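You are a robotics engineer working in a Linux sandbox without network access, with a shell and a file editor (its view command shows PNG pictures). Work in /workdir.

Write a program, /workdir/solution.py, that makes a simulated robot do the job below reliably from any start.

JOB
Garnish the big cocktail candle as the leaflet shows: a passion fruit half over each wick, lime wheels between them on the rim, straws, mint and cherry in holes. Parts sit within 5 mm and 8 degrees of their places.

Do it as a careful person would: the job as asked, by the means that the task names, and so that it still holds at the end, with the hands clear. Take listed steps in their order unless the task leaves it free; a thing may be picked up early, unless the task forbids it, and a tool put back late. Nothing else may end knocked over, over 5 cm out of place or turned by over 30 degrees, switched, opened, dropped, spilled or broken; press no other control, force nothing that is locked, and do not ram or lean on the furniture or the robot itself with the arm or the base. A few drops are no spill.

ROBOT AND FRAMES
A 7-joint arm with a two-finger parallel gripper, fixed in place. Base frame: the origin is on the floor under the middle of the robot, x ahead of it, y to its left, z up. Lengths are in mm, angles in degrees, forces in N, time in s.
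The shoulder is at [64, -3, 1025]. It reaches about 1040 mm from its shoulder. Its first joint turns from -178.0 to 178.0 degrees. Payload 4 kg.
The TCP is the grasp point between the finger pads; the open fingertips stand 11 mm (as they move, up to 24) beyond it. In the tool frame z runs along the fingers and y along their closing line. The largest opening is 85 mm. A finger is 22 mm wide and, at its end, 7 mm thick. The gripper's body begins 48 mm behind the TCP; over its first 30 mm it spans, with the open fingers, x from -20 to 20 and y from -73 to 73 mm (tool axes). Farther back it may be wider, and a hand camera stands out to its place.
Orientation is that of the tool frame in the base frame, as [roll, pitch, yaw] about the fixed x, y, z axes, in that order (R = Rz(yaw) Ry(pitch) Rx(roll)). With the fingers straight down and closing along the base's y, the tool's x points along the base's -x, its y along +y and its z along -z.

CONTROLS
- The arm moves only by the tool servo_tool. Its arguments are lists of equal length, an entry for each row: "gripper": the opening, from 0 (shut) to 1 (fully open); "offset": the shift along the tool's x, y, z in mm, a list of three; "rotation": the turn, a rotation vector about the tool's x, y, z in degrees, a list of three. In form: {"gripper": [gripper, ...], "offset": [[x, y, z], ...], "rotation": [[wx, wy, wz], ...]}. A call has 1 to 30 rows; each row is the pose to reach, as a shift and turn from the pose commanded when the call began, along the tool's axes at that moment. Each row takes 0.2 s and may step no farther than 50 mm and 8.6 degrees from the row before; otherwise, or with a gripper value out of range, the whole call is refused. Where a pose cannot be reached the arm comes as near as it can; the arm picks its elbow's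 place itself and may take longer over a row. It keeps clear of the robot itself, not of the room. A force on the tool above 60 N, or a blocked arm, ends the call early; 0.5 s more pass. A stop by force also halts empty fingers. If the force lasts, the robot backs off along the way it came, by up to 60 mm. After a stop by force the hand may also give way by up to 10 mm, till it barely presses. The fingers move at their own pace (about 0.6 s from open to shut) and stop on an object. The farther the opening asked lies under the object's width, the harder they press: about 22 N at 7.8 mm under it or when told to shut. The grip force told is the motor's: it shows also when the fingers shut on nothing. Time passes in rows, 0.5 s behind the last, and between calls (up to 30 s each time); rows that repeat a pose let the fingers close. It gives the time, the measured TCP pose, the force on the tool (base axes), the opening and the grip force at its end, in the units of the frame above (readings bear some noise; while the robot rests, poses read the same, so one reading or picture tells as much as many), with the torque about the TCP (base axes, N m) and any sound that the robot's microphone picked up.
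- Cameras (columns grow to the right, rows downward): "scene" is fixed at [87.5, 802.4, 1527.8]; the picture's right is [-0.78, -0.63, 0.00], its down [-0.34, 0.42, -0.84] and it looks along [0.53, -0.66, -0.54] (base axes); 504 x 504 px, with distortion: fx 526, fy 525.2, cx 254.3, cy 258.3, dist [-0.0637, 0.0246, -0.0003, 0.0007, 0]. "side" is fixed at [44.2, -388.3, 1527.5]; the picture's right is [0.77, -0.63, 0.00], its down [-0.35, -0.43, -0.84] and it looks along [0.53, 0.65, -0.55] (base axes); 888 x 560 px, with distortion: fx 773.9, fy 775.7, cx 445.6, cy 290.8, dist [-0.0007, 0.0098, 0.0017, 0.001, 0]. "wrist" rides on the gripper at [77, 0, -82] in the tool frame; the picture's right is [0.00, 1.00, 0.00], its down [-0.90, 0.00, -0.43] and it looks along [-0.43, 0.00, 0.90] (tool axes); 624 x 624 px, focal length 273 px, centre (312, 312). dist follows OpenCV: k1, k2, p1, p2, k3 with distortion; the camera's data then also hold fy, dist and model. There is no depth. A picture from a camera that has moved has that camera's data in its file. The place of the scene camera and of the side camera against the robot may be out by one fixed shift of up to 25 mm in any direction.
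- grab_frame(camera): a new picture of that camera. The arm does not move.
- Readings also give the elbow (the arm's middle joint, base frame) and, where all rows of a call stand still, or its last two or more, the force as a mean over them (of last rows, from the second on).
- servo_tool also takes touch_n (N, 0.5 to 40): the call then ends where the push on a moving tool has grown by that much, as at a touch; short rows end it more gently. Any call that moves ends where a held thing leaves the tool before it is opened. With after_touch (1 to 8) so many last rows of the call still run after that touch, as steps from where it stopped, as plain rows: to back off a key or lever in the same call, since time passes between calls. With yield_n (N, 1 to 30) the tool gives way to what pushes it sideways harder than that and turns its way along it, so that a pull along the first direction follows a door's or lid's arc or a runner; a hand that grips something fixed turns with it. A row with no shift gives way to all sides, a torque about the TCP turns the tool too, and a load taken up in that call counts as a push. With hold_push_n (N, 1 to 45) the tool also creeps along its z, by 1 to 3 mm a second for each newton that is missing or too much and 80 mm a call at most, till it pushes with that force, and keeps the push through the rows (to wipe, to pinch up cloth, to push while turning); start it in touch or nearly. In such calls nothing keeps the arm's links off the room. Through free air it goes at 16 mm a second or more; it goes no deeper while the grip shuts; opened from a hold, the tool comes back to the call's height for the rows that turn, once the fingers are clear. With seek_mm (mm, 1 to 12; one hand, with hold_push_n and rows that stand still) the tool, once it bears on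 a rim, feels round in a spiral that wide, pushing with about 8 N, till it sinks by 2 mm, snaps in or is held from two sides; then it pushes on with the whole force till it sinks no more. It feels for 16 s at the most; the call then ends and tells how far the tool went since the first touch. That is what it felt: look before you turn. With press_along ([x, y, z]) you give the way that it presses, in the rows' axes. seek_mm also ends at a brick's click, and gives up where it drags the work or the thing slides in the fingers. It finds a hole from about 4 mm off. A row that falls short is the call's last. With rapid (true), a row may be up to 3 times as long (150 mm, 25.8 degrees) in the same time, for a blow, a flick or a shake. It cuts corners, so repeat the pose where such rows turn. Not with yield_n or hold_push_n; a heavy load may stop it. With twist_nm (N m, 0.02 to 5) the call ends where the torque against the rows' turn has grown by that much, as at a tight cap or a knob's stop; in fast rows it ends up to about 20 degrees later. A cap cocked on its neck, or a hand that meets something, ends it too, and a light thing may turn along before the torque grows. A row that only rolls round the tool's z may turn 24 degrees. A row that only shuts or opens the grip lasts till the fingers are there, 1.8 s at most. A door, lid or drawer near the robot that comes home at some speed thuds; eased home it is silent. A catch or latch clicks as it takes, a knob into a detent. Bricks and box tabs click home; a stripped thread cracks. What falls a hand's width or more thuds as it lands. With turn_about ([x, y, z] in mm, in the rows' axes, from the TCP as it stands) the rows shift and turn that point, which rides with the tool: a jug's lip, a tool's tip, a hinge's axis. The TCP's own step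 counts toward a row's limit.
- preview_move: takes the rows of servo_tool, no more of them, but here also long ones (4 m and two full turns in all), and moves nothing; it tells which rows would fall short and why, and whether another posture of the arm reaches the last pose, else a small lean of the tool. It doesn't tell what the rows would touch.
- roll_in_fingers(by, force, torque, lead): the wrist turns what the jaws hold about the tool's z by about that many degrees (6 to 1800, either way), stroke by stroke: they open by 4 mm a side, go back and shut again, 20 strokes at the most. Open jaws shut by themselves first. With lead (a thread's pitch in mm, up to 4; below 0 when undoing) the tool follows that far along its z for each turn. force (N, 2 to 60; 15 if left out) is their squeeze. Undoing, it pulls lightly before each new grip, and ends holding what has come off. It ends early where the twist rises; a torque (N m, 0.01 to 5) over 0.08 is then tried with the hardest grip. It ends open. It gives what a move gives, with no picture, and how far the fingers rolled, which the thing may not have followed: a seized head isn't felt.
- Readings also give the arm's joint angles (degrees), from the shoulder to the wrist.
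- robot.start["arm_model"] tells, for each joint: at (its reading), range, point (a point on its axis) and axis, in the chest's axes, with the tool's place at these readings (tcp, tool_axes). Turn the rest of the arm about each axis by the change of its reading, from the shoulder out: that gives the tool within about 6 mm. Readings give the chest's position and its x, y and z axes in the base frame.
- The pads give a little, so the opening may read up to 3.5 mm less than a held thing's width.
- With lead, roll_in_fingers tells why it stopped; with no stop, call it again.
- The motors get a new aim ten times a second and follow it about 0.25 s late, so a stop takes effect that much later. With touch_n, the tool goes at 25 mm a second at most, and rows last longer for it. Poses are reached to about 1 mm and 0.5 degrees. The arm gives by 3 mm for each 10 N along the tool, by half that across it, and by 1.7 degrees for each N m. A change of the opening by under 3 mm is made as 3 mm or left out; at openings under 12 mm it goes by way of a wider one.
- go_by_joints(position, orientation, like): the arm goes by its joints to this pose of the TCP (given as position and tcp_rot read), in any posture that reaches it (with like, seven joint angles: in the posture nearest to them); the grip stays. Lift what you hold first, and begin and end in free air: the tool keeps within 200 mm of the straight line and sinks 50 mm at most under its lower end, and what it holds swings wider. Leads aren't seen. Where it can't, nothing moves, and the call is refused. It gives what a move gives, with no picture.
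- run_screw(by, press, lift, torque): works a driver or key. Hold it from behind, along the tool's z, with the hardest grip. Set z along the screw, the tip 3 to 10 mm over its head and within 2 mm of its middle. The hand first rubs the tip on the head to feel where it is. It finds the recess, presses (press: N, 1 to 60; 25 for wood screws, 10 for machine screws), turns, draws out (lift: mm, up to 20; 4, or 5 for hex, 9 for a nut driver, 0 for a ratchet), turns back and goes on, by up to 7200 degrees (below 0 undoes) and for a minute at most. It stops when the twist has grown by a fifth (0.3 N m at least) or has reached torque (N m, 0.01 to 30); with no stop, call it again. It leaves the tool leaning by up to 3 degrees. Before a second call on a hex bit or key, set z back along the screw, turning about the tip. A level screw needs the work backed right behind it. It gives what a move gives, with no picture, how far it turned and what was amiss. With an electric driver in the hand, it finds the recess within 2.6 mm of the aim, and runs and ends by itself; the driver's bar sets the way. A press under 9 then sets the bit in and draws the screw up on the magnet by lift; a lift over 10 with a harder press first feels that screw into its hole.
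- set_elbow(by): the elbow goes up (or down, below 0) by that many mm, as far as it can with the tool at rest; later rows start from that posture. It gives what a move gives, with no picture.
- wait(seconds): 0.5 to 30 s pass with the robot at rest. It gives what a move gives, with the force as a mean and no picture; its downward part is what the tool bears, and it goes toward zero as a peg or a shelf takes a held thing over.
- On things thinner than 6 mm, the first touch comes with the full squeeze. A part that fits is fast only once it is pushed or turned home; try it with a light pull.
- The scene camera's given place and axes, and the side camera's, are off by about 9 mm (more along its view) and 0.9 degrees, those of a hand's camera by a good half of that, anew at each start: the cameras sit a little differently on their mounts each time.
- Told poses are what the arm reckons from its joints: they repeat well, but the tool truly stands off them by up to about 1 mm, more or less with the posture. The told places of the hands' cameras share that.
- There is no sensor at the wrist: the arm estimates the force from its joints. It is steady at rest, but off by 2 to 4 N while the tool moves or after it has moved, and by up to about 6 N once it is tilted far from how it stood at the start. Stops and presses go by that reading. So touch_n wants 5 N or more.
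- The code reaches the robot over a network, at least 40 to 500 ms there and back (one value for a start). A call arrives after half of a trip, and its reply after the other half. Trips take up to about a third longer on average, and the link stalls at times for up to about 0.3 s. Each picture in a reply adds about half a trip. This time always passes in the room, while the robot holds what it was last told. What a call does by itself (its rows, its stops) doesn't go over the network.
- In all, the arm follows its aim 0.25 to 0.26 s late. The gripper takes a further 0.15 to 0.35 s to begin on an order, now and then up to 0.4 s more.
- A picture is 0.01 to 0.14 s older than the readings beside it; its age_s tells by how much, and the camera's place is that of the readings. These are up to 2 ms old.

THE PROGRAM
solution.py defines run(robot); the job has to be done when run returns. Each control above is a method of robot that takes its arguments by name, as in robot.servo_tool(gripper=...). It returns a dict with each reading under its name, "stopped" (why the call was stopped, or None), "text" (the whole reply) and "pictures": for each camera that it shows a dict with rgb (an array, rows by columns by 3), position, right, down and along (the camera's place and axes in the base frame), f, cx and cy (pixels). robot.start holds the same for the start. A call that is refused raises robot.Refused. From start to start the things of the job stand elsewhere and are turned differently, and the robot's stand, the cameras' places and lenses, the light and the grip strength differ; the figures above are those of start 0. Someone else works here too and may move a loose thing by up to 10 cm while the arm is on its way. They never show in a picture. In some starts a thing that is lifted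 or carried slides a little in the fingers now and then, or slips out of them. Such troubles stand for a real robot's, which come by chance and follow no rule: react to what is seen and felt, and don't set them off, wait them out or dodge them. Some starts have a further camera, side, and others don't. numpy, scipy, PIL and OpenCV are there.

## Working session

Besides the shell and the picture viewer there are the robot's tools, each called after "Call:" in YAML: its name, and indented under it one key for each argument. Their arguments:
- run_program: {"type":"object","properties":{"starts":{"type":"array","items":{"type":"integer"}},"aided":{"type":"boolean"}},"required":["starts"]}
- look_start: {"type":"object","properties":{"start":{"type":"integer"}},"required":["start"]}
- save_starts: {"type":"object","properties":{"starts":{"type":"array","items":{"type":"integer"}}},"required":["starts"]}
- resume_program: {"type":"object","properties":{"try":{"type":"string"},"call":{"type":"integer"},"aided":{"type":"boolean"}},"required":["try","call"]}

Start 0 reads:
time: 0.0
position: [273.3, 259.6, 1166.1]
tcp_rot: [-180.0, 0.0, 179.9]
wrist_force: [0.0, 0.0, 0.0]
torque: [0.0, 0.0, 0.0]
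finger_gap: 85.1
finger_force: 0.0
joint angles: [50.1, 3.1, -0.3, 81.3, 0.0, 95.6, 129.5]
elbow: [78.7, 14.2, 1445.0]
chest position: [-0.1, -0.1, 1025.0]
chest axes: [[1.0, -0.0002, 0.0], [0.0002, 1.0, 0.0], [0.0, 0.0, 1.0]]
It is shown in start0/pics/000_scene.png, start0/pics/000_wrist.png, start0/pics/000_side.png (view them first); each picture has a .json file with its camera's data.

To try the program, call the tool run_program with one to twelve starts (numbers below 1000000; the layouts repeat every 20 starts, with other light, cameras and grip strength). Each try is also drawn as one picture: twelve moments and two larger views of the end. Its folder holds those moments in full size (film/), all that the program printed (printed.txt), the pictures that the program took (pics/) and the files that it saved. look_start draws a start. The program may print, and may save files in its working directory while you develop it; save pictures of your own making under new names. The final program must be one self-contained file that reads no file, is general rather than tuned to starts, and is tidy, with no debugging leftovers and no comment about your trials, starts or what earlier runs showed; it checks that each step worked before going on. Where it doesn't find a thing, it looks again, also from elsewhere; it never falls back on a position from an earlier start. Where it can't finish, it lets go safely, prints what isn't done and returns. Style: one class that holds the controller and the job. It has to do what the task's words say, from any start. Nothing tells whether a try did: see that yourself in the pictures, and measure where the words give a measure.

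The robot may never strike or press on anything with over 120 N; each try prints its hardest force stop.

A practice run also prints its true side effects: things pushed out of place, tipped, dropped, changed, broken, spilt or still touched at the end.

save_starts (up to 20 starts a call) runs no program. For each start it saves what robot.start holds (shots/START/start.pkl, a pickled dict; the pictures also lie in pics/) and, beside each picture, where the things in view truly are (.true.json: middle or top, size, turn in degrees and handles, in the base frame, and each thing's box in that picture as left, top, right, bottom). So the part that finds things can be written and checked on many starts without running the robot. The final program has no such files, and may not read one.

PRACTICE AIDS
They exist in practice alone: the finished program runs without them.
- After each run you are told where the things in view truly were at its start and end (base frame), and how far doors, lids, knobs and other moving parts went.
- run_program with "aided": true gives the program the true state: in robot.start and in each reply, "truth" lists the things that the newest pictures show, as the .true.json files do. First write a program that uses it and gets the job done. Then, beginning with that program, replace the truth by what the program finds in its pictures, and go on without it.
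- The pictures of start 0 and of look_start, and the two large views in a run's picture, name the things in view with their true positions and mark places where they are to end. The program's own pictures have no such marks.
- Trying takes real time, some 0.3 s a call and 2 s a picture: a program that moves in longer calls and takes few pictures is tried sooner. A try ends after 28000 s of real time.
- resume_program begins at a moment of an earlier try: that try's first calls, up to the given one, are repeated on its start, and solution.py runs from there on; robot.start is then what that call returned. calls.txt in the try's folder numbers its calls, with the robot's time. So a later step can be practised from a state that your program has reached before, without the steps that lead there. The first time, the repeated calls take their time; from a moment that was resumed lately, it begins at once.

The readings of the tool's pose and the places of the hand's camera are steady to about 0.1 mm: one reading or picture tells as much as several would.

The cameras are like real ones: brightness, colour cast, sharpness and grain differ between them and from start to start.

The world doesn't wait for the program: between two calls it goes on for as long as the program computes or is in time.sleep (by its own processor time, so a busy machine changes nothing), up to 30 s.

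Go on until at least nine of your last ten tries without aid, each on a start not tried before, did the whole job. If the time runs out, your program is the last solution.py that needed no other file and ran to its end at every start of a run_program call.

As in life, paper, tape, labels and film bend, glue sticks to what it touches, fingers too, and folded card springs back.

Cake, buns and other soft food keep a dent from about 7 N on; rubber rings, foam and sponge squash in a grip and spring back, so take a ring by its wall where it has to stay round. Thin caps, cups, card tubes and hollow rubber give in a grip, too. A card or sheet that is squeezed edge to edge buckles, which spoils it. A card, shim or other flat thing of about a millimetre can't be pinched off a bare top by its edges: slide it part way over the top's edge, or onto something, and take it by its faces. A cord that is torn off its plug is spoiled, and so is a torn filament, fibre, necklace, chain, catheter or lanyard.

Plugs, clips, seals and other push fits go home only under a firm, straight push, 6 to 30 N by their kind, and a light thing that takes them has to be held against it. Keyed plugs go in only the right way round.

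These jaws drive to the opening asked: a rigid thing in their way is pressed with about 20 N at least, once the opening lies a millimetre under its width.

```bash
cd /workdir; ls -laR . | head -60; nproc; free -g; python3 -V; pip list 2>/dev/null
```

```text
.:
total 16
drwxr-xr-x  4 agent agent 4096 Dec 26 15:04 .
drwxr-xr-x 22 root  root  4096 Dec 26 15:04 ..
drwxr-xr-x  2 agent agent 4096 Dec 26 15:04 pics
drwxr-xr-x  3 agent agent 4096 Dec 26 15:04 start0

./pics:
total 8
drwxr-xr-x 2 agent agent 4096 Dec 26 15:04 .
drwxr-xr-x 4 agent agent 4096 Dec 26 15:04 ..

./start0:
total 12
drwxr-xr-x 3 agent agent 4096 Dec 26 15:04 .
drwxr-xr-x 4 agent agent 4096 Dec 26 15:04 ..
drwxr-xr-x 2 agent agent 4096 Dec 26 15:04 pics

./start0/pics:
total 1712
drwxr-xr-x 2 agent agent   4096 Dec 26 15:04 .
drwxr-xr-x 3 agent agent   4096 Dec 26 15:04 ..
-rw-r--r-- 1 agent agent    274 Jan  1  1970 000_scene.json
-rw-r--r-- 1 agent agent 417424 Jan  1  1970 000_scene.png
-rw-r--r-- 1 agent agent    273 Jan  1  1970 000_side.json
-rw-r--r-- 1 agent agent 796954 Jan  1  1970 000_side.png
-rw-r--r-- 1 agent agent    190 Jan  1  1970 000_wrist.json
-rw-r--r-- 1 agent agent 514898 Jan  1  1970 000_wrist.png
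2
               total        used        free      shared  buff/cache   available
Mem:               3           0           3           0           0           3
Swap:              0           0           0
Python 3.13.15
```

View /workdir/start0/pics/000_scene.png

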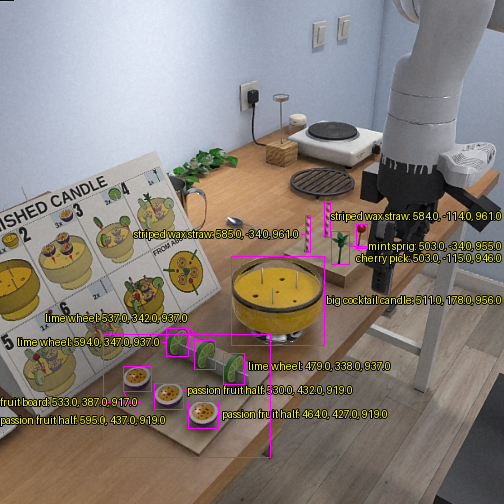

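View /workdir/start0/pics/000_wrist.png

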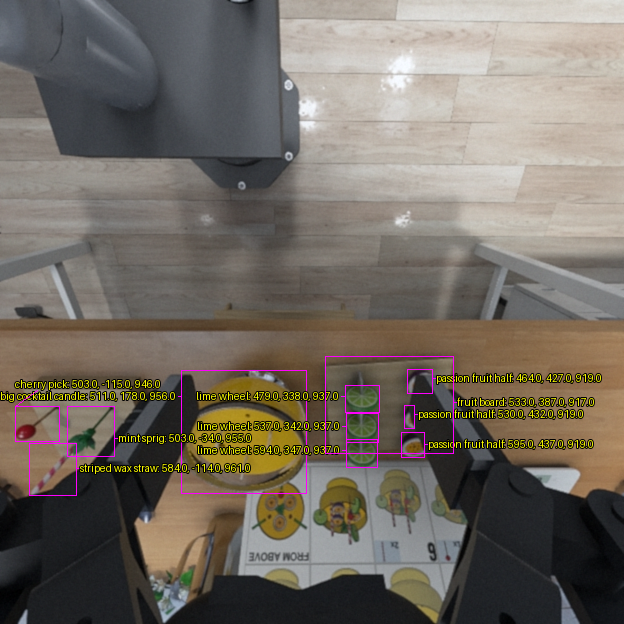

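View /workdir/start0/pics/000_side.png

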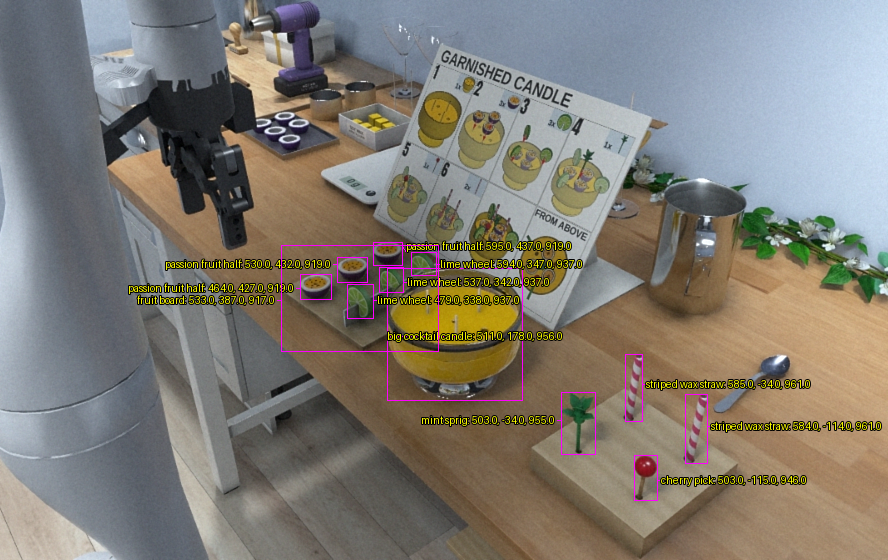

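Call:
save_starts:
  starts: [0,1,2,3,4,5,6,7,8,9,10,11,12,13,14,15,16,17,18,19]

```text
shots/0: start.pkl, pics/000_scene.true.json, pics/000_wrist.true.json, pics/000_side.true.json
shots/1: start.pkl, pics/000_scene.true.json, pics/000_wrist.true.json, pics/000_side.true.json
shots/2: start.pkl, pics/000_scene.true.json, pics/000_wrist.true.json, pics/000_side.true.json
shots/3: start.pkl, pics/000_scene.true.json, pics/000_wrist.true.json, pics/000_side.true.json
shots/4: start.pkl, pics/000_scene.true.json, pics/000_wrist.true.json, pics/000_side.true.json
shots/5: start.pkl, pics/000_scene.true.json, pics/000_wrist.true.json, pics/000_side.true.json
shots/6: start.pkl, pics/000_scene.true.json, pics/000_wrist.true.json, pics/000_side.true.json
shots/7: start.pkl, pics/000_scene.true.json, pics/000_wrist.true.json, pics/000_side.true.json
shots/8: start.pkl, pics/000_scene.true.json, pics/000_wrist.true.json, pics/000_side.true.json
shots/9: start.pkl, pics/000_scene.true.json, pics/000_wrist.true.json, pics/000_side.true.json
shots/10: start.pkl, pics/000_scene.true.json, pics/000_wrist.true.json, pics/000_side.true.json
shots/11: start.pkl, pics/000_scene.true.json, pics/000_wrist.true.json, pics/000_side.true.json
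shots/12: start.pkl, pics/000_scene.true.json, pics/000_wrist.true.json, pics/000_side.true.json
shots/13: start.pkl, pics/000_scene.true.json, pics/000_wrist.true.json, pics/000_side.true.json
shots/14: start.pkl, pics/000_scene.true.json, pics/000_wrist.true.json, pics/000_side.true.json
shots/15: start.pkl, pics/000_scene.true.json, pics/000_wrist.true.json, pics/000_side.true.json
shots/16: start.pkl, pics/000_scene.true.json, pics/000_wrist.true.json, pics/000_side.true.json
shots/17: start.pkl, pics/000_scene.true.json, pics/000_wrist.true.json, pics/000_side.true.json
shots/18: start.pkl, pics/000_scene.true.json, pics/000_wrist.true.json, pics/000_side.true.json
shots/19: start.pkl, pics/000_scene.true.json, pics/000_wrist.true.json, pics/000_side.true.json
```

```bash
cd /workdir; cat start0/pics/*.json; python3 -c "
import numpy, scipy, cv2, PIL; print(numpy.__version__, scipy.__version__, cv2.__version__, PIL.__version__)"; python3 -c "import matplotlib" ; python3 -c "import sklearn"; python3 -c "import torch"; which gcc g++ cc
```

```text
{"position": [87.5, 802.4, 1527.8], "right": [-0.7796, -0.6263, 0.0], "down": [-0.3396, 0.4228, -0.8402], "along": [0.5262, -0.655, -0.5423], "f": 526.0, "cx": 254.3, "cy": 258.3, "fy": 525.2, "dist": [-0.0637, 0.0246, -0.0003, 0.0007, 0], "model": "radial", "age_s": 0.015}{"position": [44.2, -388.3, 1527.5], "right": [0.7747, -0.6323, 0.0], "down": [-0.3474, -0.4256, -0.8355], "along": [0.5283, 0.6473, -0.5494], "f": 773.9, "cx": 445.6, "cy": 290.8, "fy": 775.7, "dist": [-0.0007, 0.0098, 0.0017, 0.001, 0], "model": "radial", "age_s": 0.043}{"position": [195.6, 260.1, 1247.4], "right": [0.0008, 1.0, 0.001], "down": [0.903, -0.0012, 0.4296], "along": [0.4296, 0.0005, -0.903], "f": 273.2, "cx": 312.0, "cy": 312.0, "age_s": 0.028}2.3.5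 1.16.1 4.12.0 12.3.0Traceback (most recent call last):
  File "<string>", line 1, in <module>
    import matplotlib
ModuleNotFoundError: No module named 'matplotlib'
Traceback (most recent call last):
  File "<string>", line 1, in <module>
    import sklearn
ModuleNotFoundError: No module named 'sklearn'
Traceback (most recent call last):
  File "<string>", line 1, in <module>
    import torch
ModuleNotFoundError: No module named 'torch'
which: no gcc in (/usr/local/sbin:/usr/local/bin:/usr/sbin:/usr/bin:/sbin:/bin)
which: no g++ in (/usr/local/sbin:/usr/local/bin:/usr/sbin:/usr/bin:/sbin:/bin)
which: no cc in (/usr/local/sbin:/usr/local/bin:/usr/sbin:/usr/bin:/sbin:/bin)
```

```bash
cd /workdir; ls -R shots/0; cat shots/0/pics/000_side.true.json; echo; python3 -c "
import pickle
s=pickle.load(open('shots/0/start.pkl','rb'))
for k,v in s.items():
    if k=='pictures':
        for c,p in v.items(): print(c,{a:(b if a!='rgb' else b.shape) for a,b in p.items()})
    else: print(k,':',v)
"
```

```text
shots/0:
pics
start.pkl

shots/0/pics:
000_scene.json
000_scene.png
000_scene.true.json
000_side.json
000_side.png
000_side.true.json
000_wrist.json
000_wrist.png
000_wrist.true.json
{"time_s": 0.0, "things": [{"name": "big cocktail candle", "centre": [511.0, 178.0, 956.0], "size": [160.0, 160.0, 112.0], "yaw": -96.0, "tilt": 0, "foot_top_z": [900.0, 1012.0], "box": [387, 268, 522, 400]}, {"name": "passion fruit half", "centre": [464.0, 427.0, 919.0], "size": [43.0, 41.0, 21.0], "yaw": -85.0, "tilt": 0, "foot_top_z": [908.0, 929.0], "box": [300, 274, 331, 299]}, {"name": "passion fruit half", "centre": [530.0, 432.0, 919.0], "size": [43.0, 41.0, 21.0], "yaw": -85.0, "tilt": 0, "foot_top_z": [908.0, 929.0], "box": [337, 257, 367, 282]}, {"name": "passion fruit half", "centre":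 [595.0, 437.0, 919.0], "size": [43.0, 41.0, 21.0], "yaw": -85.0, "tilt": 0, "foot_top_z": [908.0, 929.0], "box": [373, 242, 402, 265]}, {"name": "lime wheel", "centre": [479.0, 338.0, 937.0], "size": [48.0, 7.0, 48.0], "yaw": -85.0, "tilt": 0, "foot_top_z": [913.0, 961.0], "box": [347, 284, 373, 318]}, {"name": "lime wheel", "centre": [537.0, 342.0, 937.0], "size": [48.0, 7.0, 48.0], "yaw": -85.0, "tilt": 0, "foot_top_z": [913.0, 961.0], "box": [379, 267, 403, 292]}, {"name": "lime wheel", "centre": [594.0, 347.0, 937.0], "size": [48.0, 7.0, 48.0], "yaw": -85.0, "tilt": 0, "foot_top_z": [913.0, 961.0], "box": [411, 252, 436, 275]}, {"name": "striped wax straw", "centre": [585.0, -34.0, 961.0], "size": [8.0, 8.0, 110.0], "yaw": -90.0, "tilt": 0, "foot_top_z": [906.0, 1016.0], "box": [625, 354, 642, 421]}, {"name": "striped wax straw", "centre": [584.0, -114.0, 961.0], "size": [8.0, 8.0, 110.0], "yaw": -90.0, "tilt": 0, "foot_top_z": [906.0, 1016.0], "box": [685, 394, 707, 463]}, {"name": "cherry pick", "centre": [503.0, -115.0, 946.0], "size": [21.0, 21.0, 80.0], "yaw": -90.0, "tilt": 3, "foot_top_z": [905.0, 986.0], "box": [634, 455, 657, 500]}, {"name": "mint sprig", "centre": [503.0, -34.0, 955.0], "size": [34.0, 35.0, 97.0], "yaw": -91.0, "tilt": 3, "foot_top_z": [905.0, 1004.0], "box": [561, 392, 595, 454]}, {"name": "fruit board", "centre": [533.0, 387.0, 917.0], "size": [190.0, 190.0, 35.0], "yaw": -85.0, "tilt": 0, "foot_top_z": [900.0, 935.0], "box": [281, 245, 438, 351]}]}
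stopped : None
text : time: 0.0
position: [273.3, 259.6, 1166.1]
tcp_rot: [-180.0, 0.0, 179.9]
wrist_force: [0.0, 0.0, 0.0]
torque: [0.0, 0.0, 0.0]
finger_gap: 85.1
finger_force: 0.0
joint angles: [50.1, 3.1, -0.3, 81.3, 0.0, 95.6, 129.5]
elbow: [78.7, 14.2, 1445.0]
chest position: [-0.1, -0.1, 1025.0]
chest axes: [[1.0, -0.0002, 0.0], [0.0002, 1.0, 0.0], [0.0, 0.0, 1.0]]
time : 0.0
position : [273.3, 259.6, 1166.1]
tcp_rot : [-180.0, 0.0, 179.9]
wrist_force : [0.0, 0.0, 0.0]
torque : [0.0, 0.0, 0.0]
finger_gap : 85.1
finger_force : 0.0
joint angles : [50.1, 3.1, -0.3, 81.3, 0.0, 95.6, 129.5]
elbow : [78.7, 14.2, 1445.0]
chest position : [-0.1, -0.1, 1025.0]
chest axes : [[1.0, -0.0002, 0.0], [0.0002, 1.0, 0.0], [0.0, 0.0, 1.0]]
scene {'position': array([  87.5,  802.4, 1527.8]), 'right': array([-0.7796, -0.6263,  0.    ]), 'down': array([-0.3396,  0.4228, -0.8402]), 'along': array([ 0.5262, -0.655 , -0.5423]), 'f': 526.0, 'cx': 254.3, 'cy': 258.3, 'fy': 525.2, 'dist': array([-0.0637,  0.0246, -0.0003,  0.0007,  0.    ]), 'model': 'radial', 'age_s': 0.015, 'rgb': (504, 504, 3)}
wrist {'position': array([ 195.6,  260.1, 1247.4]), 'right': array([8.e-04, 1.e+00, 1.e-03]), 'down': array([ 0.903 , -0.0012,  0.4296]), 'along': array([ 4.296e-01,  5.000e-04, -9.030e-01]), 'f': 273.2, 'cx': 312.0, 'cy': 312.0, 'age_s': 0.028, 'rgb': (624, 624, 3)}
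side {'position': array([  44.2, -388.3, 1527.5]), 'right': array([ 0.7747, -0.6323,  0.    ]), 'down': array([-0.3474, -0.4256, -0.8355]), 'along': array([ 0.5283,  0.6473, -0.5494]), 'f': 773.9, 'cx': 445.6, 'cy': 290.8, 'fy': 775.7, 'dist': array([-0.0007,  0.0098,  0.0017,  0.001 ,  0.    ]), 'model': 'radial', 'age_s': 0.043, 'rgb': (560, 888, 3)}
arm_model : {'at': [50.07, 3.14, -0.29, 81.28, -0.02, 95.59, 129.52], 'range': [[-175.0, 175.0], [-126.0, 126.0], [-175.0, 175.0], [2.0, 145.0], [-175.0, 175.0], [-117.0, 117.0], [-175.0, 175.0]], 'point': [[60.0, 0.0, -128.4], [64.1, -3.5, 0.0], [76.4, 1.3, 210.1], [78.9, 14.2, 420.1], [206.3, 178.0, 440.4], [273.4, 259.3, 450.7], [273.2, 259.5, 283.3]], 'axis': [[0.0, 0.0, 1.0], [-0.7669, 0.6418, 0.0], [-0.0351, -0.042, -0.9985], [-0.7702, 0.6379, 0.0003], [-0.6349, -0.7665, -0.0973], [-0.7702, 0.6378, 0.0006], [0.0005, -0.0003, 1.0]], 'slides': [False, False, False, False, False, False, False], 'tcp': [273.1, 259.5, 141.2], 'tool_axes': [[-1.0, 0.002, 0.0005], [0.002, 1.0, 0.0003], [-0.0005, 0.0003, -1.0]]}
```

```bash
cd /workdir; mkdir -p dev; cat > dev/mont.py <<'E'
import cv2,numpy as np,sys
def mont(ims,cols,out,labels=None):
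    h=max(i.shape[0] for i in ims); w=max(i.shape[1] for i in ims)
    rows=(len(ims)+cols-1)//cols
    M=np.zeros((rows*h,cols*w,3),np.uint8)
    for k,i in enumerate(ims):
        i=i.copy()
        if labels: cv2.putText(i,str(labels[k]),(3,14),0,0.5,(0,0,255),1)
        M[k//cols*h:k//cols*h+i.shape[0],k%cols*w:k%cols*w+i.shape[1]]=i
    cv2.imwrite(out,M)
E
python3 -c "
import sys; sys.path.insert(0,'dev')
from mont import *
import json,pickle
ims=[cv2.imread(f'shots/{s}/pics/000_scene.png') for s in range(20)]
mont(ims[:12],4,'dev/a.png',range(12)); mont(ims[12:],4,'dev/b.png',range(12,20))
for s in range(20):
    st=pickle.load(open(f'shots/{s}/start.pkl','rb'))
    T={}
    for c in ('scene','side','wrist'):
        for t in json.load(open(f'shots/{s}/pics/000_{c}.true.json'))['things']:
            T[(t['name'],tuple(t['centre']))]=t
    print(s,st['position'],st['tcp_rot'],st['chest position'],[ (c,p['rgb'].shape[:2],p['position'].tolist()) for c,p in st['pictures'].items()])
    print('   ',' | '.join(f\"{t['name'][:6]} {[int(x) for x in t['centre']]} {int(t['yaw'])}\" for t in T.values()))
"

```

```text
0 [273.3, 259.6, 1166.1] [-180.0, 0.0, 179.9] [-0.1, -0.1, 1025.0] [('scene', (504, 504), [87.5, 802.4, 1527.8]), ('wrist', (624, 624), [195.6, 260.1, 1247.4]), ('side', (560, 888), [44.2, -388.3, 1527.5])]
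    big co [511, 178, 956] -96 | passio [464, 427, 919] -85 | passio [530, 432, 919] -85 | passio [595, 437, 919] -85 | lime w [479, 338, 937] -85 | lime w [537, 342, 937] -85 | lime w [594, 347, 937] -85 | stripe [585, -34, 961] -90 | stripe [584, -114, 961] -90 | cherry [503, -115, 946] -90 | mint s [503, -34, 955] -91 | fruit  [533, 387, 917] -85
1 [272.4, -259.3, 1166.3] [179.9, 0.1, 179.9] [-0.0, -0.0, 1024.7] [('scene', (504, 504), [165.6, -916.6, 1760.2]), ('wrist', (624, 624), [196.0, -258.3, 1247.5]), ('side', (560, 888), [218.9, 692.6, 1571.6])]
    big co [622, -46, 956] -91 | passio [554, 288, 919] -51 | passio [632, 277, 919] -87 | passio [702, 299, 919] 23 | lime w [579, 184, 937] -87 | lime w [636, 187, 937] -87 | lime w [694, 190, 937] -87 | stripe [666, -206, 961] -100 | stripe [652, -285, 961] -100 | cherry [572, -272, 946] -100 | mint s [585, -193, 955] -100 | pick b [620, -239, 915] -100
2 [375.9, -20.3, 1199.4] [-180.0, 0.0, 179.9] [0.0, -0.0, 1024.8] [('scene', (504, 504), [-1.0, 987.1, 1808.2]), ('wrist', (624, 624), [298.2, -20.9, 1280.5]), ('side', (560, 888), [715.3, -452.5, 1597.7])]
    big co [481, 107, 956] -54 | passio [414, 375, 919] -90 | passio [480, 375, 919] -90 | passio [546, 375, 919] -90 | lime w [422, 285, 937] -90 | lime w [480, 285, 937] -90 | lime w [538, 285, 937] -90 | stripe [524, -93, 961] -98 | stripe [513, -173, 961] -98 | cherry [432, -163, 946] -98 | mint s [443, -84, 955] -98 | pick b [479, -128, 915] -98
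3 [352.0, 296.1, 1166.4] [179.9, 0.0, -180.0] [-0.0, 0.1, 1024.7] [('scene', (504, 504), [72.9, -408.0, 1680.5]), ('wrist', (624, 624), [275.7, 296.7, 1247.9]), ('side', (560, 888), [40.9, 675.0, 1561.9])]Traceback (most recent call last):
  File "<string>", line 14, in <module>
    print('   ',' | '.join(f"{t['name'][:6]} {[int(x) for x in t['centre']]} {int(t['yaw'])}" for t in T.values()))
                ~~~~~~~~~~^^^^^^^^^^^^^^^^^^^^^^^^^^^^^^^^^^^^^^^^^^^^^^^^^^^^^^^^^^^^^^^^^^^^^^^^^^^^^^^^^^^^^^^^
  File "<string>", line 14, in <genexpr>
    print('   ',' | '.join(f"{t['name'][:6]} {[int(x) for x in t['centre']]} {int(t['yaw'])}" for t in T.values()))
                                                                                  ~^^^^^^^
KeyError: 'yaw'
```

View /workdir/dev/a.png

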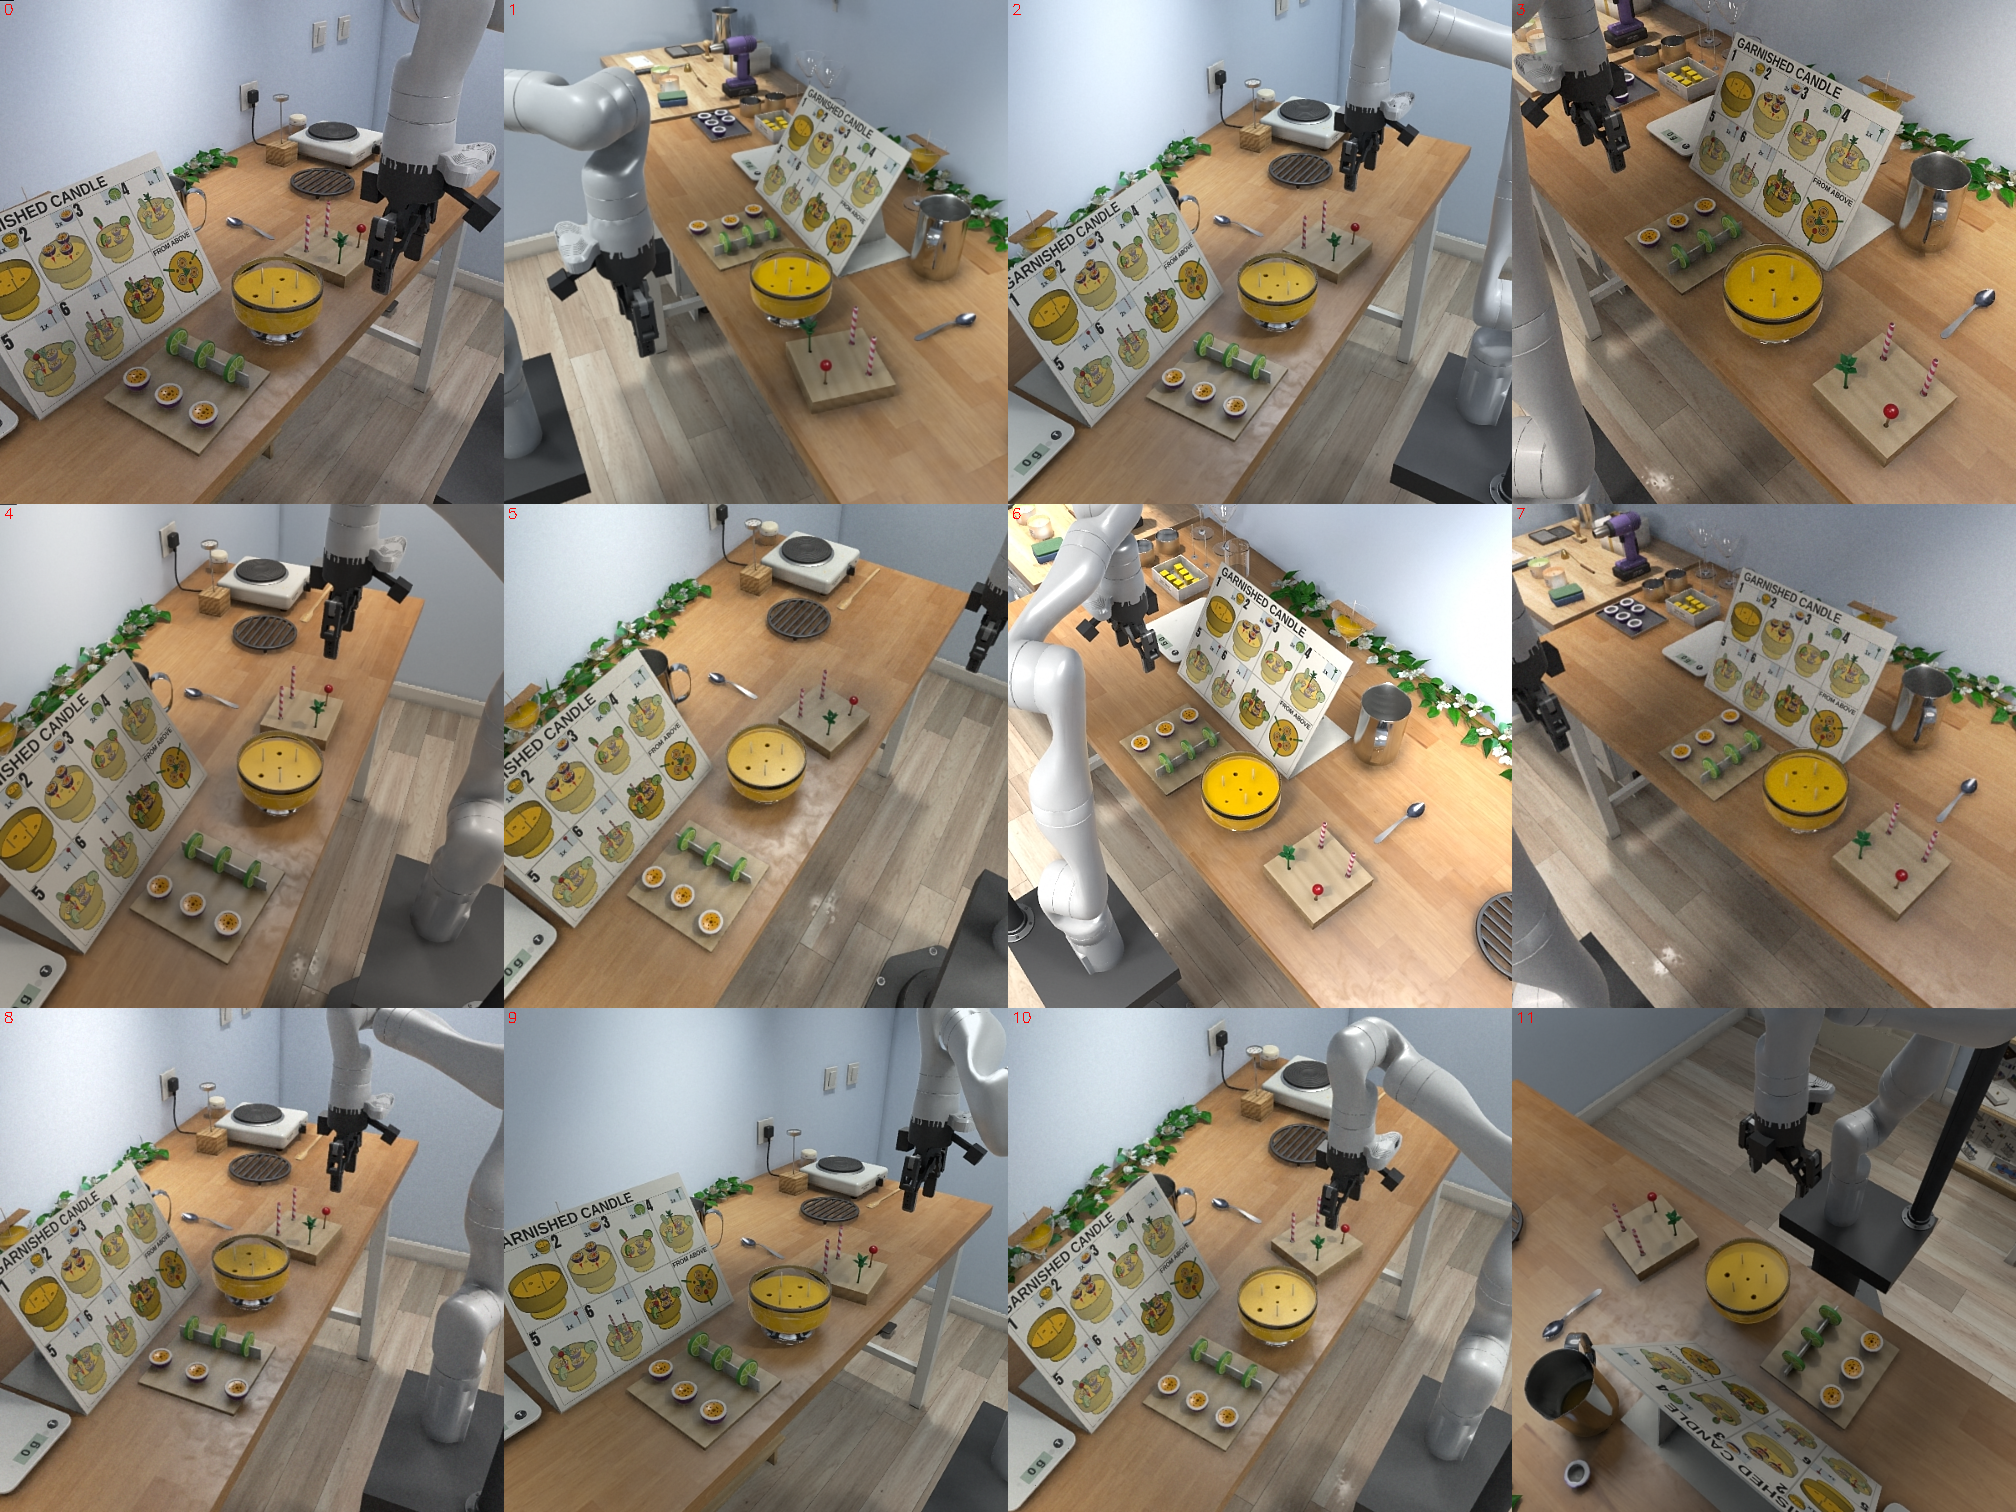

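```bash
cd /workdir; python3 -c "
import json,pickle,os
for s in range(20):
    st=pickle.load(open(f'shots/{s}/start.pkl','rb'))
    T={}
    for c in ('scene','side','wrist'):
        f=f'shots/{s}/pics/000_{c}.true.json'
        if not os.path.exists(f): continue
        for t in json.load(open(f))['things']:
            T[(t['name'],tuple(t.get('centre',[0])))]=t
    print(s,st['position'],st['joint angles'],list(st['pictures']), st['pictures']['wrist']['f'])
    print('   ',' | '.join(f\"{t['name'][:6]} {[int(x) for x in t['centre']]} {t.get('yaw')}\" for t in T.values() if 'centre' in t))
    for t in T.values():
        if 'yaw' not in t or 'centre' not in t: print('      ',t)
"

```

```text
0 [273.3, 259.6, 1166.1] [50.1, 3.1, -0.3, 81.3, 0.0, 95.6, 129.5] ['scene', 'wrist', 'side'] 273.2
    big co [511, 178, 956] -96.0 | passio [464, 427, 919] -85.0 | passio [530, 432, 919] -85.0 | passio [595, 437, 919] -85.0 | lime w [479, 338, 937] -85.0 | lime w [537, 342, 937] -85.0 | lime w [594, 347, 937] -85.0 | stripe [585, -34, 961] -90.0 | stripe [584, -114, 961] -90.0 | cherry [503, -115, 946] -90.0 | mint s [503, -34, 955] -91.0 | fruit  [533, 387, 917] -85.0
1 [272.4, -259.3, 1166.3] [-51.0, 3.1, 0.0, 81.3, -0.1, 95.7, -129.1] ['scene', 'wrist', 'side'] 273.2
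    big co [622, -46, 956] -91.0 | passio [554, 288, 919] -51.0 | passio [632, 277, 919] -87.0 | passio [702, 299, 919] 23.0 | lime w [579, 184, 937] -87.0 | lime w [636, 187, 937] -87.0 | lime w [694, 190, 937] -87.0 | stripe [666, -206, 961] -100.0 | stripe [652, -285, 961] -100.0 | cherry [572, -272, 946] -100.0 | mint s [585, -193, 955] -100.0 | pick b [620, -239, 915] -100.0
2 [375.9, -20.3, 1199.4] [105.2, -25.0, 71.2, 78.8, 24.9, 108.0, 152.4] ['scene', 'wrist', 'side'] 273.2
    big co [481, 107, 956] -54.0 | passio [414, 375, 919] -90.0 | passio [480, 375, 919] -90.0 | passio [546, 375, 919] -90.0 | lime w [422, 285, 937] -90.0 | lime w [480, 285, 937] -90.0 | lime w [538, 285, 937] -90.0 | stripe [524, -93, 961] -98.0 | stripe [513, -173, 961] -98.0 | cherry [432, -163, 946] -98.0 | mint s [443, -84, 955] -98.0 | pick b [479, -128, 915] -98.0
3 [352.0, 296.1, 1166.4] [45.4, 14.3, 0.3, 67.7, -0.2, 97.9, 134.9] ['scene', 'wrist', 'side'] 273.2
    big co [469, 41, 956] -99.0 | passio [414, 325, 919] -90.0 | passio [480, 325, 919] -90.0 | passio [546, 325, 919] -90.0 | lime w [422, 235, 937] -90.0 | lime w [480, 235, 937] -90.0 | lime w [538, 235, 937] -90.0 | stripe [528, -146, 961] -93.0 | stripe [525, -225, 961] -93.0 | cherry [443, -223, 946] -93.0 | mint s [447, -143, 955] -93.0 | fruit  [480, 280, 917] -90.0 | garnis [710, 265, 1033] -90.0 | kitche [644, 525, 919] None
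       {'name': 'kitchen scale tare button', 'centre': [644.0, 525.0, 919.0], 'handles': [[644.0, 525.0, 921.0]], 'moves': 'slides', 'axis': [0.0, 0.0, -1.0], 'now': -0.0, 'shut_open': [0.0, 2.0]}
4 [349.3, -139.4, 1222.8] [7.9, 2.0, 36.2, 72.3, -1.2, 106.1, -152.1] ['scene', 'wrist', 'side'] 273.2
    big co [411, -52, 956] -98.0 | passio [378, 249, 919] -96.0 | passio [444, 241, 919] -96.0 | passio [509, 234, 919] -96.0 | lime w [376, 158, 937] -96.0 | lime w [434, 152, 937] -96.0 | lime w [491, 145, 937] -96.0 | stripe [482, -242, 961] -88.0 | stripe [485, -322, 961] -88.0 | cherry [404, -326, 946] -88.0 | mint s [401, -246, 955] -88.0 | pick b [444, -284, 915] -88.0
5 [369.8, -273.6, 1166.2] [-33.0, 13.9, 12.1, 68.5, -2.9, 97.9, -135.6] ['scene', 'wrist', 'side'] 273.2
    big co [646, 28, 956] -91.0 | passio [562, 340, 919] 8.0 | passio [632, 329, 919] -90.0 | passio [698, 329, 919] -90.0 | lime w [574, 238, 937] -90.0 | lime w [632, 239, 937] -90.0 | lime w [690, 239, 937] -90.0 | stripe [668, -153, 961] -100.0 | stripe [654, -232, 961] -100.0 | cherry [574, -219, 946] -100.0 | mint s [588, -140, 955] -100.0 | pick b [622, -185, 915] -100.0
6 [382.7, 254.6, 1198.0] [36.3, 14.7, -2.6, 61.3, 0.7, 104.0, 141.3] ['scene', 'wrist', 'side'] 273.2
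    big co [437, 8, 956] -83.0 | passio [364, 275, 919] -90.0 | passio [430, 275, 919] -90.0 | passio [496, 275, 919] -90.0 | lime w [372, 185, 937] -90.0 | lime w [430, 185, 937] -90.0 | lime w [488, 185, 937] -90.0 | stripe [494, -172, 961] -92.0 | stripe [491, -252, 961] -92.0 | cherry [410, -251, 946] -92.0 | mint s [412, -170, 955] -92.0 | fruit  [430, 230, 917] -90.0 | garnis [660, 215, 1033] -90.0 | kitche [594, 475, 919] None
       {'name': 'kitchen scale tare button', 'centre': [594.0, 475.0, 919.0], 'handles': [[594.0, 475.0, 921.0]], 'moves': 'slides', 'axis': [0.0, 0.0, -1.0], 'now': -0.0, 'shut_open': [0.0, 2.0]}
7 [258.2, 273.6, 1194.5] [54.1, 4.0, 0.3, 75.1, -0.1, 100.9, 126.2] ['scene', 'wrist', 'side'] 273.2
    big co [586, 34, 956] -80.0 | passio [513, 317, 919] -92.0 | passio [579, 315, 919] -92.0 | passio [664, 324, 919] 161.0 | lime w [518, 226, 937] -92.0 | lime w [576, 225, 937] -92.0 | lime w [634, 223, 937] -92.0 | stripe [641, -127, 961] -94.0 | stripe [635, -207, 961] -94.0 | cherry [553, -202, 946] -94.0 | mint s [559, -122, 955] -94.0 | fruit  [578, 270, 917] -92.0
8 [347.3, -146.1, 1166.1] [-19.8, 1.0, 7.6, 83.5, -0.1, 95.5, -152.6] ['scene', 'wrist', 'side'] 273.2
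    big co [500, -51, 956] -90.0 | passio [399, 234, 919] -146.0 | passio [481, 225, 919] -90.0 | passio [559, 219, 919] -59.0 | lime w [424, 135, 937] -90.0 | lime w [482, 135, 937] -90.0 | lime w [540, 135, 937] -90.0 | stripe [520, -251, 961] -96.0 | stripe [512, -331, 961] -96.0 | cherry [430, -324, 946] -96.0 | mint s [438, -244, 955] -96.0 | pick b [476, -287, 915] -96.0 | fruit  [482, 180, 917] -90.0
9 [367.5, -81.7, 1166.1] [-130.1, -27.2, -71.5, 82.4, -26.9, 105.3, -126.7] ['scene', 'wrist', 'side'] 273.2
    big co [520, 101, 956] -115.0 | passio [464, 375, 919] -90.0 | passio [530, 375, 919] -90.0 | passio [600, 365, 919] -100.0 | lime w [472, 285, 937] -90.0 | lime w [530, 285, 937] -90.0 | lime w [588, 285, 937] -90.0 | stripe [555, -87, 961] -81.0 | stripe [568, -165, 961] -81.0 | cherry [488, -180, 946] -81.0 | mint s [475, -101, 955] -81.0 | pick b [522, -132, 915] -81.0
10 [372.0, -58.5, 1197.8] [6.0, 0.8, 17.4, 77.9, -0.2, 101.3, -168.7] ['scene', 'wrist', 'side'] 273.2
    big co [454, 30, 956] -89.0 | passio [414, 275, 919] -90.0 | passio [480, 275, 919] -90.0 | passio [546, 275, 919] -90.0 | lime w [422, 185, 937] -90.0 | lime w [480, 185, 937] -90.0 | lime w [538, 185, 937] -90.0 | stripe [538, -181, 961] -107.0 | stripe [515, -257, 961] -107.0 | cherry [436, -235, 946] -107.0 | mint s [459, -158, 955] -107.0 | pick b [488, -207, 915] -107.0 | fruit  [480, 230, 917] -90.0
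11 [376.1, 19.5, 1166.6] [-109.5, -24.6, -73.6, 82.5, -24.3, 103.5, -148.6] ['scene', 'wrist', 'side'] 273.2
    big co [475, 28, 956] -95.0 | passio [414, 275, 919] -90.0 | passio [480, 275, 919] -90.0 | passio [546, 275, 919] -90.0 | lime w [422, 185, 937] -90.0 | lime w [480, 185, 937] -90.0 | lime w [538, 185, 937] -90.0 | stripe [544, -200, 961] -103.0 | stripe [526, -278, 961] -103.0 | cherry [446, -260, 946] -103.0 | mint s [464, -182, 955] -103.0 | fruit  [480, 230, 917] -90.0 | pick b [496, -230, 915] -103.0 | garnis [710, 215, 1033] -90.0
12 [377.1, -256.0, 1200.3] [-33.2, 14.0, 8.7, 61.9, -2.2, 104.2, -139.0] ['scene', 'wrist', 'side'] 273.2
    big co [576, -16, 956] 71.0 | passio [514, 275, 919] -90.0 | passio [580, 275, 919] -90.0 | passio [646, 275, 919] -90.0 | lime w [522, 185, 937] -90.0 | lime w [580, 185, 937] -90.0 | lime w [638, 185, 937] -90.0 | stripe [593, -175, 961] -84.0 | stripe [601, -254, 961] -84.0 | cherry [520, -264, 946] -84.0 | mint s [512, -184, 955] -84.0 | pick b [557, -219, 915] -84.0
13 [297.1, -230.8, 1167.2] [-41.8, 2.4, 2.9, 81.9, -0.1, 95.8, -135.3] ['scene', 'wrist', 'side'] 273.2
    big co [555, 14, 956] 180.0 | passio [527, 298, 919] -94.0 | passio [592, 293, 919] -94.0 | passio [658, 288, 919] -94.0 | lime w [528, 207, 937] -94.0 | lime w [586, 203, 937] -94.0 | lime w [644, 199, 937] -94.0 | stripe [623, -180, 961] -95.0 | stripe [617, -260, 961] -95.0 | cherry [535, -254, 946] -95.0 | mint s [542, -174, 955] -95.0 | pick b [580, -216, 915] -95.0
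14 [405.4, -216.6, 1166.0] [-17.6, 13.2, 20.3, 69.8, -4.6, 97.8, -143.2] ['scene', 'wrist', 'side'] 273.2
    big co [568, 77, 956] -93.0 | passio [514, 375, 919] -90.0 | passio [580, 375, 919] -90.0 | passio [665, 394, 919] -68.0 | lime w [522, 285, 937] -90.0 | lime w [580, 285, 937] -90.0 | lime w [638, 285, 937] -90.0 | stripe [637, -100, 961] -95.0 | stripe [630, -180, 961] -95.0 | cherry [549, -174, 946] -95.0 | mint s [556, -94, 955] -95.0 | pick b [594, -137, 915] -95.0
15 [375.9, -1.5, 1166.5] [-115.3, -27.6, -70.6, 82.6, -27.1, 105.5, -140.6] ['scene', 'wrist', 'side'] 273.2
    big co [530, -52, 956] -69.0 | passio [464, 244, 919] -90.0 | passio [530, 244, 919] -90.0 | passio [596, 244, 919] -90.0 | lime w [473, 154, 937] -90.0 | lime w [531, 154, 937] -90.0 | lime w [589, 154, 937] -90.0 | stripe [574, -209, 961] -90.0 | stripe [575, -289, 961] -90.0 | cherry [493, -291, 946] -90.0 | mint s [493, -211, 955] -90.0 | fruit  [530, 199, 917] -90.0 | pick b [535, -249, 915] -90.0 | garnis [760, 165, 1033] -90.0
16 [370.1, -67.9, 1188.5] [2.7, 0.6, 15.5, 79.8, -0.1, 99.6, -167.1] ['scene', 'wrist', 'side'] 273.2
    big co [428, 2, 956] 38.0 | passio [359, 293, 919] -88.0 | passio [425, 295, 919] -88.0 | passio [491, 297, 919] -88.0 | lime w [369, 203, 937] -88.0 | lime w [427, 205, 937] -88.0 | lime w [485, 206, 937] -88.0 | stripe [479, -193, 961] -88.0 | stripe [482, -273, 961] -88.0 | cherry [400, -277, 946] -88.0 | mint s [397, -197, 955] -88.0 | pick b [440, -234, 915] -88.0 | fruit  [426, 250, 917] -88.0 | waxy t [671, -225, 907] -1.0 | garnis [660, 215, 1033] -90.0
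17 [208.7, 313.0, 1186.8] [64.8, 5.0, 0.4, 75.5, -0.1, 99.6, 115.7] ['scene', 'wrist', 'side'] 273.2
    big co [497, 72, 956] -104.0 | passio [398, 377, 919] -26.0 | passio [480, 375, 919] -90.0 | passio [546, 375, 919] -90.0 | lime w [422, 285, 937] -90.0 | lime w [480, 285, 937] -90.0 | lime w [538, 285, 937] -90.0 | stripe [520, -93, 961] -88.0 | stripe [522, -173, 961] -88.0 | cherry [441, -176, 946] -88.0 | mint s [438, -96, 955] -89.0 | fruit  [480, 330, 917] -90.0
18 [357.8, 115.7, 1165.9] [3.0, 1.5, -18.6, 83.1, 0.5, 95.5, 158.3] ['scene', 'wrist', 'side'] 273.2
    big co [475, -31, 956] -95.0 | passio [414, 275, 919] -90.0 | passio [480, 275, 919] -90.0 | passio [546, 275, 919] -90.0 | lime w [422, 185, 937] -90.0 | lime w [480, 185, 937] -90.0 | lime w [538, 185, 937] -90.0 | stripe [534, -182, 961] -88.0 | stripe [536, -262, 961] -88.0 | cherry [455, -266, 946] -88.0 | mint s [452, -185, 955] -88.0 | fruit  [480, 230, 917] -90.0 | garnis [710, 215, 1033] -90.0 | pick b [495, -223, 915] -88.0
19 [338.1, 165.6, 1166.9] [19.3, 1.9, -11.8, 82.5, 0.4, 95.7, 148.9] ['scene', 'wrist', 'side'] 273.2
    big co [584, -50, 956] 168.0 | passio [520, 245, 919] -94.0 | passio [586, 240, 919] -94.0 | passio [651, 235, 919] -94.0 | lime w [521, 155, 937] -94.0 | lime w [579, 151, 937] -94.0 | lime w [637, 146, 937] -94.0 | stripe [602, -225, 961] -89.0 | stripe [604, -305, 961] -89.0 | cherry [522, -307, 946] -89.0 | mint s [520, -227, 955] -89.0 | fruit  [582, 195, 917] -94.0
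```

```bash
cd /workdir; grep -h -o '{"name": "garnis[^}]*}' shots/*/pics/*.true.json | head -2;  grep -h -o '{"name": "pick b[^}]*}' shots/*/pics/*.true.json | head -1; grep -h -o '{"name": "waxy[^}]*}' shots/*/pics/*.true.json | head -1
cat > dev/base.py <<'E'
import numpy as np, pickle, cv2
from scipy.spatial.transform import Rotation as Rot

def down(yaw=0.0, lean=0.0):
    """fingers down; yaw 0: camera on the robot's side. lean>0: fingers point away from the camera side"""
    return Rot.from_euler('z', yaw, degrees=True).as_matrix() @ np.diag([-1.,1,-1]) @ Rot.from_euler('y', -lean, degrees=True).as_matrix()

class Arm:
    def __init__(s, robot):
        s.r=robot; s.last=robot.start; s.g=1.0; s.n=0
        s.sync()
    def sync(s):
        s.p=np.array(s.last['position'],float); s.R=Rot.from_euler('xyz',s.last['tcp_rot'],degrees=True).as_matrix()
    def move(s,p=None,R=None,g=None,step=40,rstep=8,hold=1,**kw):
        p=s.p if p is None else np.array(p,float); R=s.R if R is None else R
        if g is not None: s.g=g
        while True:
            d=s.R.T@(p-s.p); w=Rot.from_matrix(s.R.T@R).as_rotvec(degrees=True)
            n=int(max(1,np.ceil(np.linalg.norm(d)/step),np.ceil(np.linalg.norm(w)/rstep)))
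            m=min(n,28)
            fr=[(k+1)/n for k in range(m)]+([1.0]*hold if m==n else [])
            s.last=s.r.servo_tool(gripper=[s.g]*len(fr),offset=[(d*f).tolist() for f in fr],rotation=[(w*f).tolist() for f in fr],**kw)
            if s.last['stopped']:
                print('STOP',s.last['stopped']); s.sync(); return s.last
            s.p=s.p+s.R@d*fr[-1]; s.R=s.R@Rot.from_rotvec(w*fr[-1],degrees=True).as_matrix()
            if m==n: return s.last
    def shot(s,name,cam='wrist'):
        o=s.r.grab_frame(camera=cam)
        p=dict(o['pictures'][cam]); p['truth']=o.get('truth'); p['tcp']=s.last['position']; p['rot']=s.last['tcp_rot']; p['gap']=s.last['finger_gap']
        pickle.dump(p,open(name+'.pkl','wb'))
        return p
E
cat dev/base.py > solution.py; cat >> solution.py <<'E'
def run(robot):
    a=Arm(robot)
    T=robot.start['truth']; print(type(T)); print(T)
    def get(n): return [np.array(t['centre']) for t in T if t['name'].startswith(n)]
    c=get('big')[0]; b=get('lime')[1]; m=get('mint')[0]
    o=a.move([c[0]-20,c[1],1150],down()); print(o['text'],list(o['pictures']), list(o.keys()))
    o=robot.grab_frame(camera='wrist'); print(o['text'],list(o.keys()))
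    a.move([c[0]+40,c[1],1075],down(0,-15)); a.shot('c1')
    a.move([c[0],c[1],1060],down(0,0)); a.shot('c2')
    a.move([b[0]-20,b[1]+40,1100],down(0,0)); a.shot('b0')
    a.move([b[0]-20,b[1]+40,1000],down(0,0)); a.shot('b1')
    a.move([b[0]-20,b[1]+40,1100],down(0,0)); 
    for k,dy in enumerate((120,0,-120)):
        a.move([b[0]+100,b[1]+30+dy,1070],down(0,35)); a.shot('l%d'%k)
    a.move([m[0],m[1]-40,1100],down(0,0)); a.shot('m0')
    a.move([m[0]-30,m[1]-40,1030],down(0,30)); a.shot('m1')
E
```

```text
{"name": "garnish leaflet", "centre": [710.0, 215.0, 1033.0], "size": [420.0, 193.0, 265.0], "yaw": -90.0, "tilt": 0, "foot_top_z": [900.0, 1165.0], "box": [79, 332, 371, 520]}
{"name": "garnish leaflet", "centre": [710.0, 215.0, 1033.0], "size": [420.0, 193.0, 265.0], "yaw": -90.0, "tilt": 0, "foot_top_z": [900.0, 1165.0], "box": [26, 169, 382, 575]}
{"name": "pick board", "centre": [620.0, -239.0, 915.0], "size": [150.0, 150.0, 30.0], "yaw": -100.0, "tilt": 0, "foot_top_z": [900.0, 930.0], "box": [281, 328, 392, 414]}
{"name": "waxy teaspoon", "centre": [671.0, -225.0, 907.0], "size": [145.0, 31.0, 14.0], "yaw": -1.0, "tilt": 0, "foot_top_z": [900.0, 914.0], "handles": [[646.0, -225.0, 909.0]], "box": [185, 181, 238, 201]}
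```

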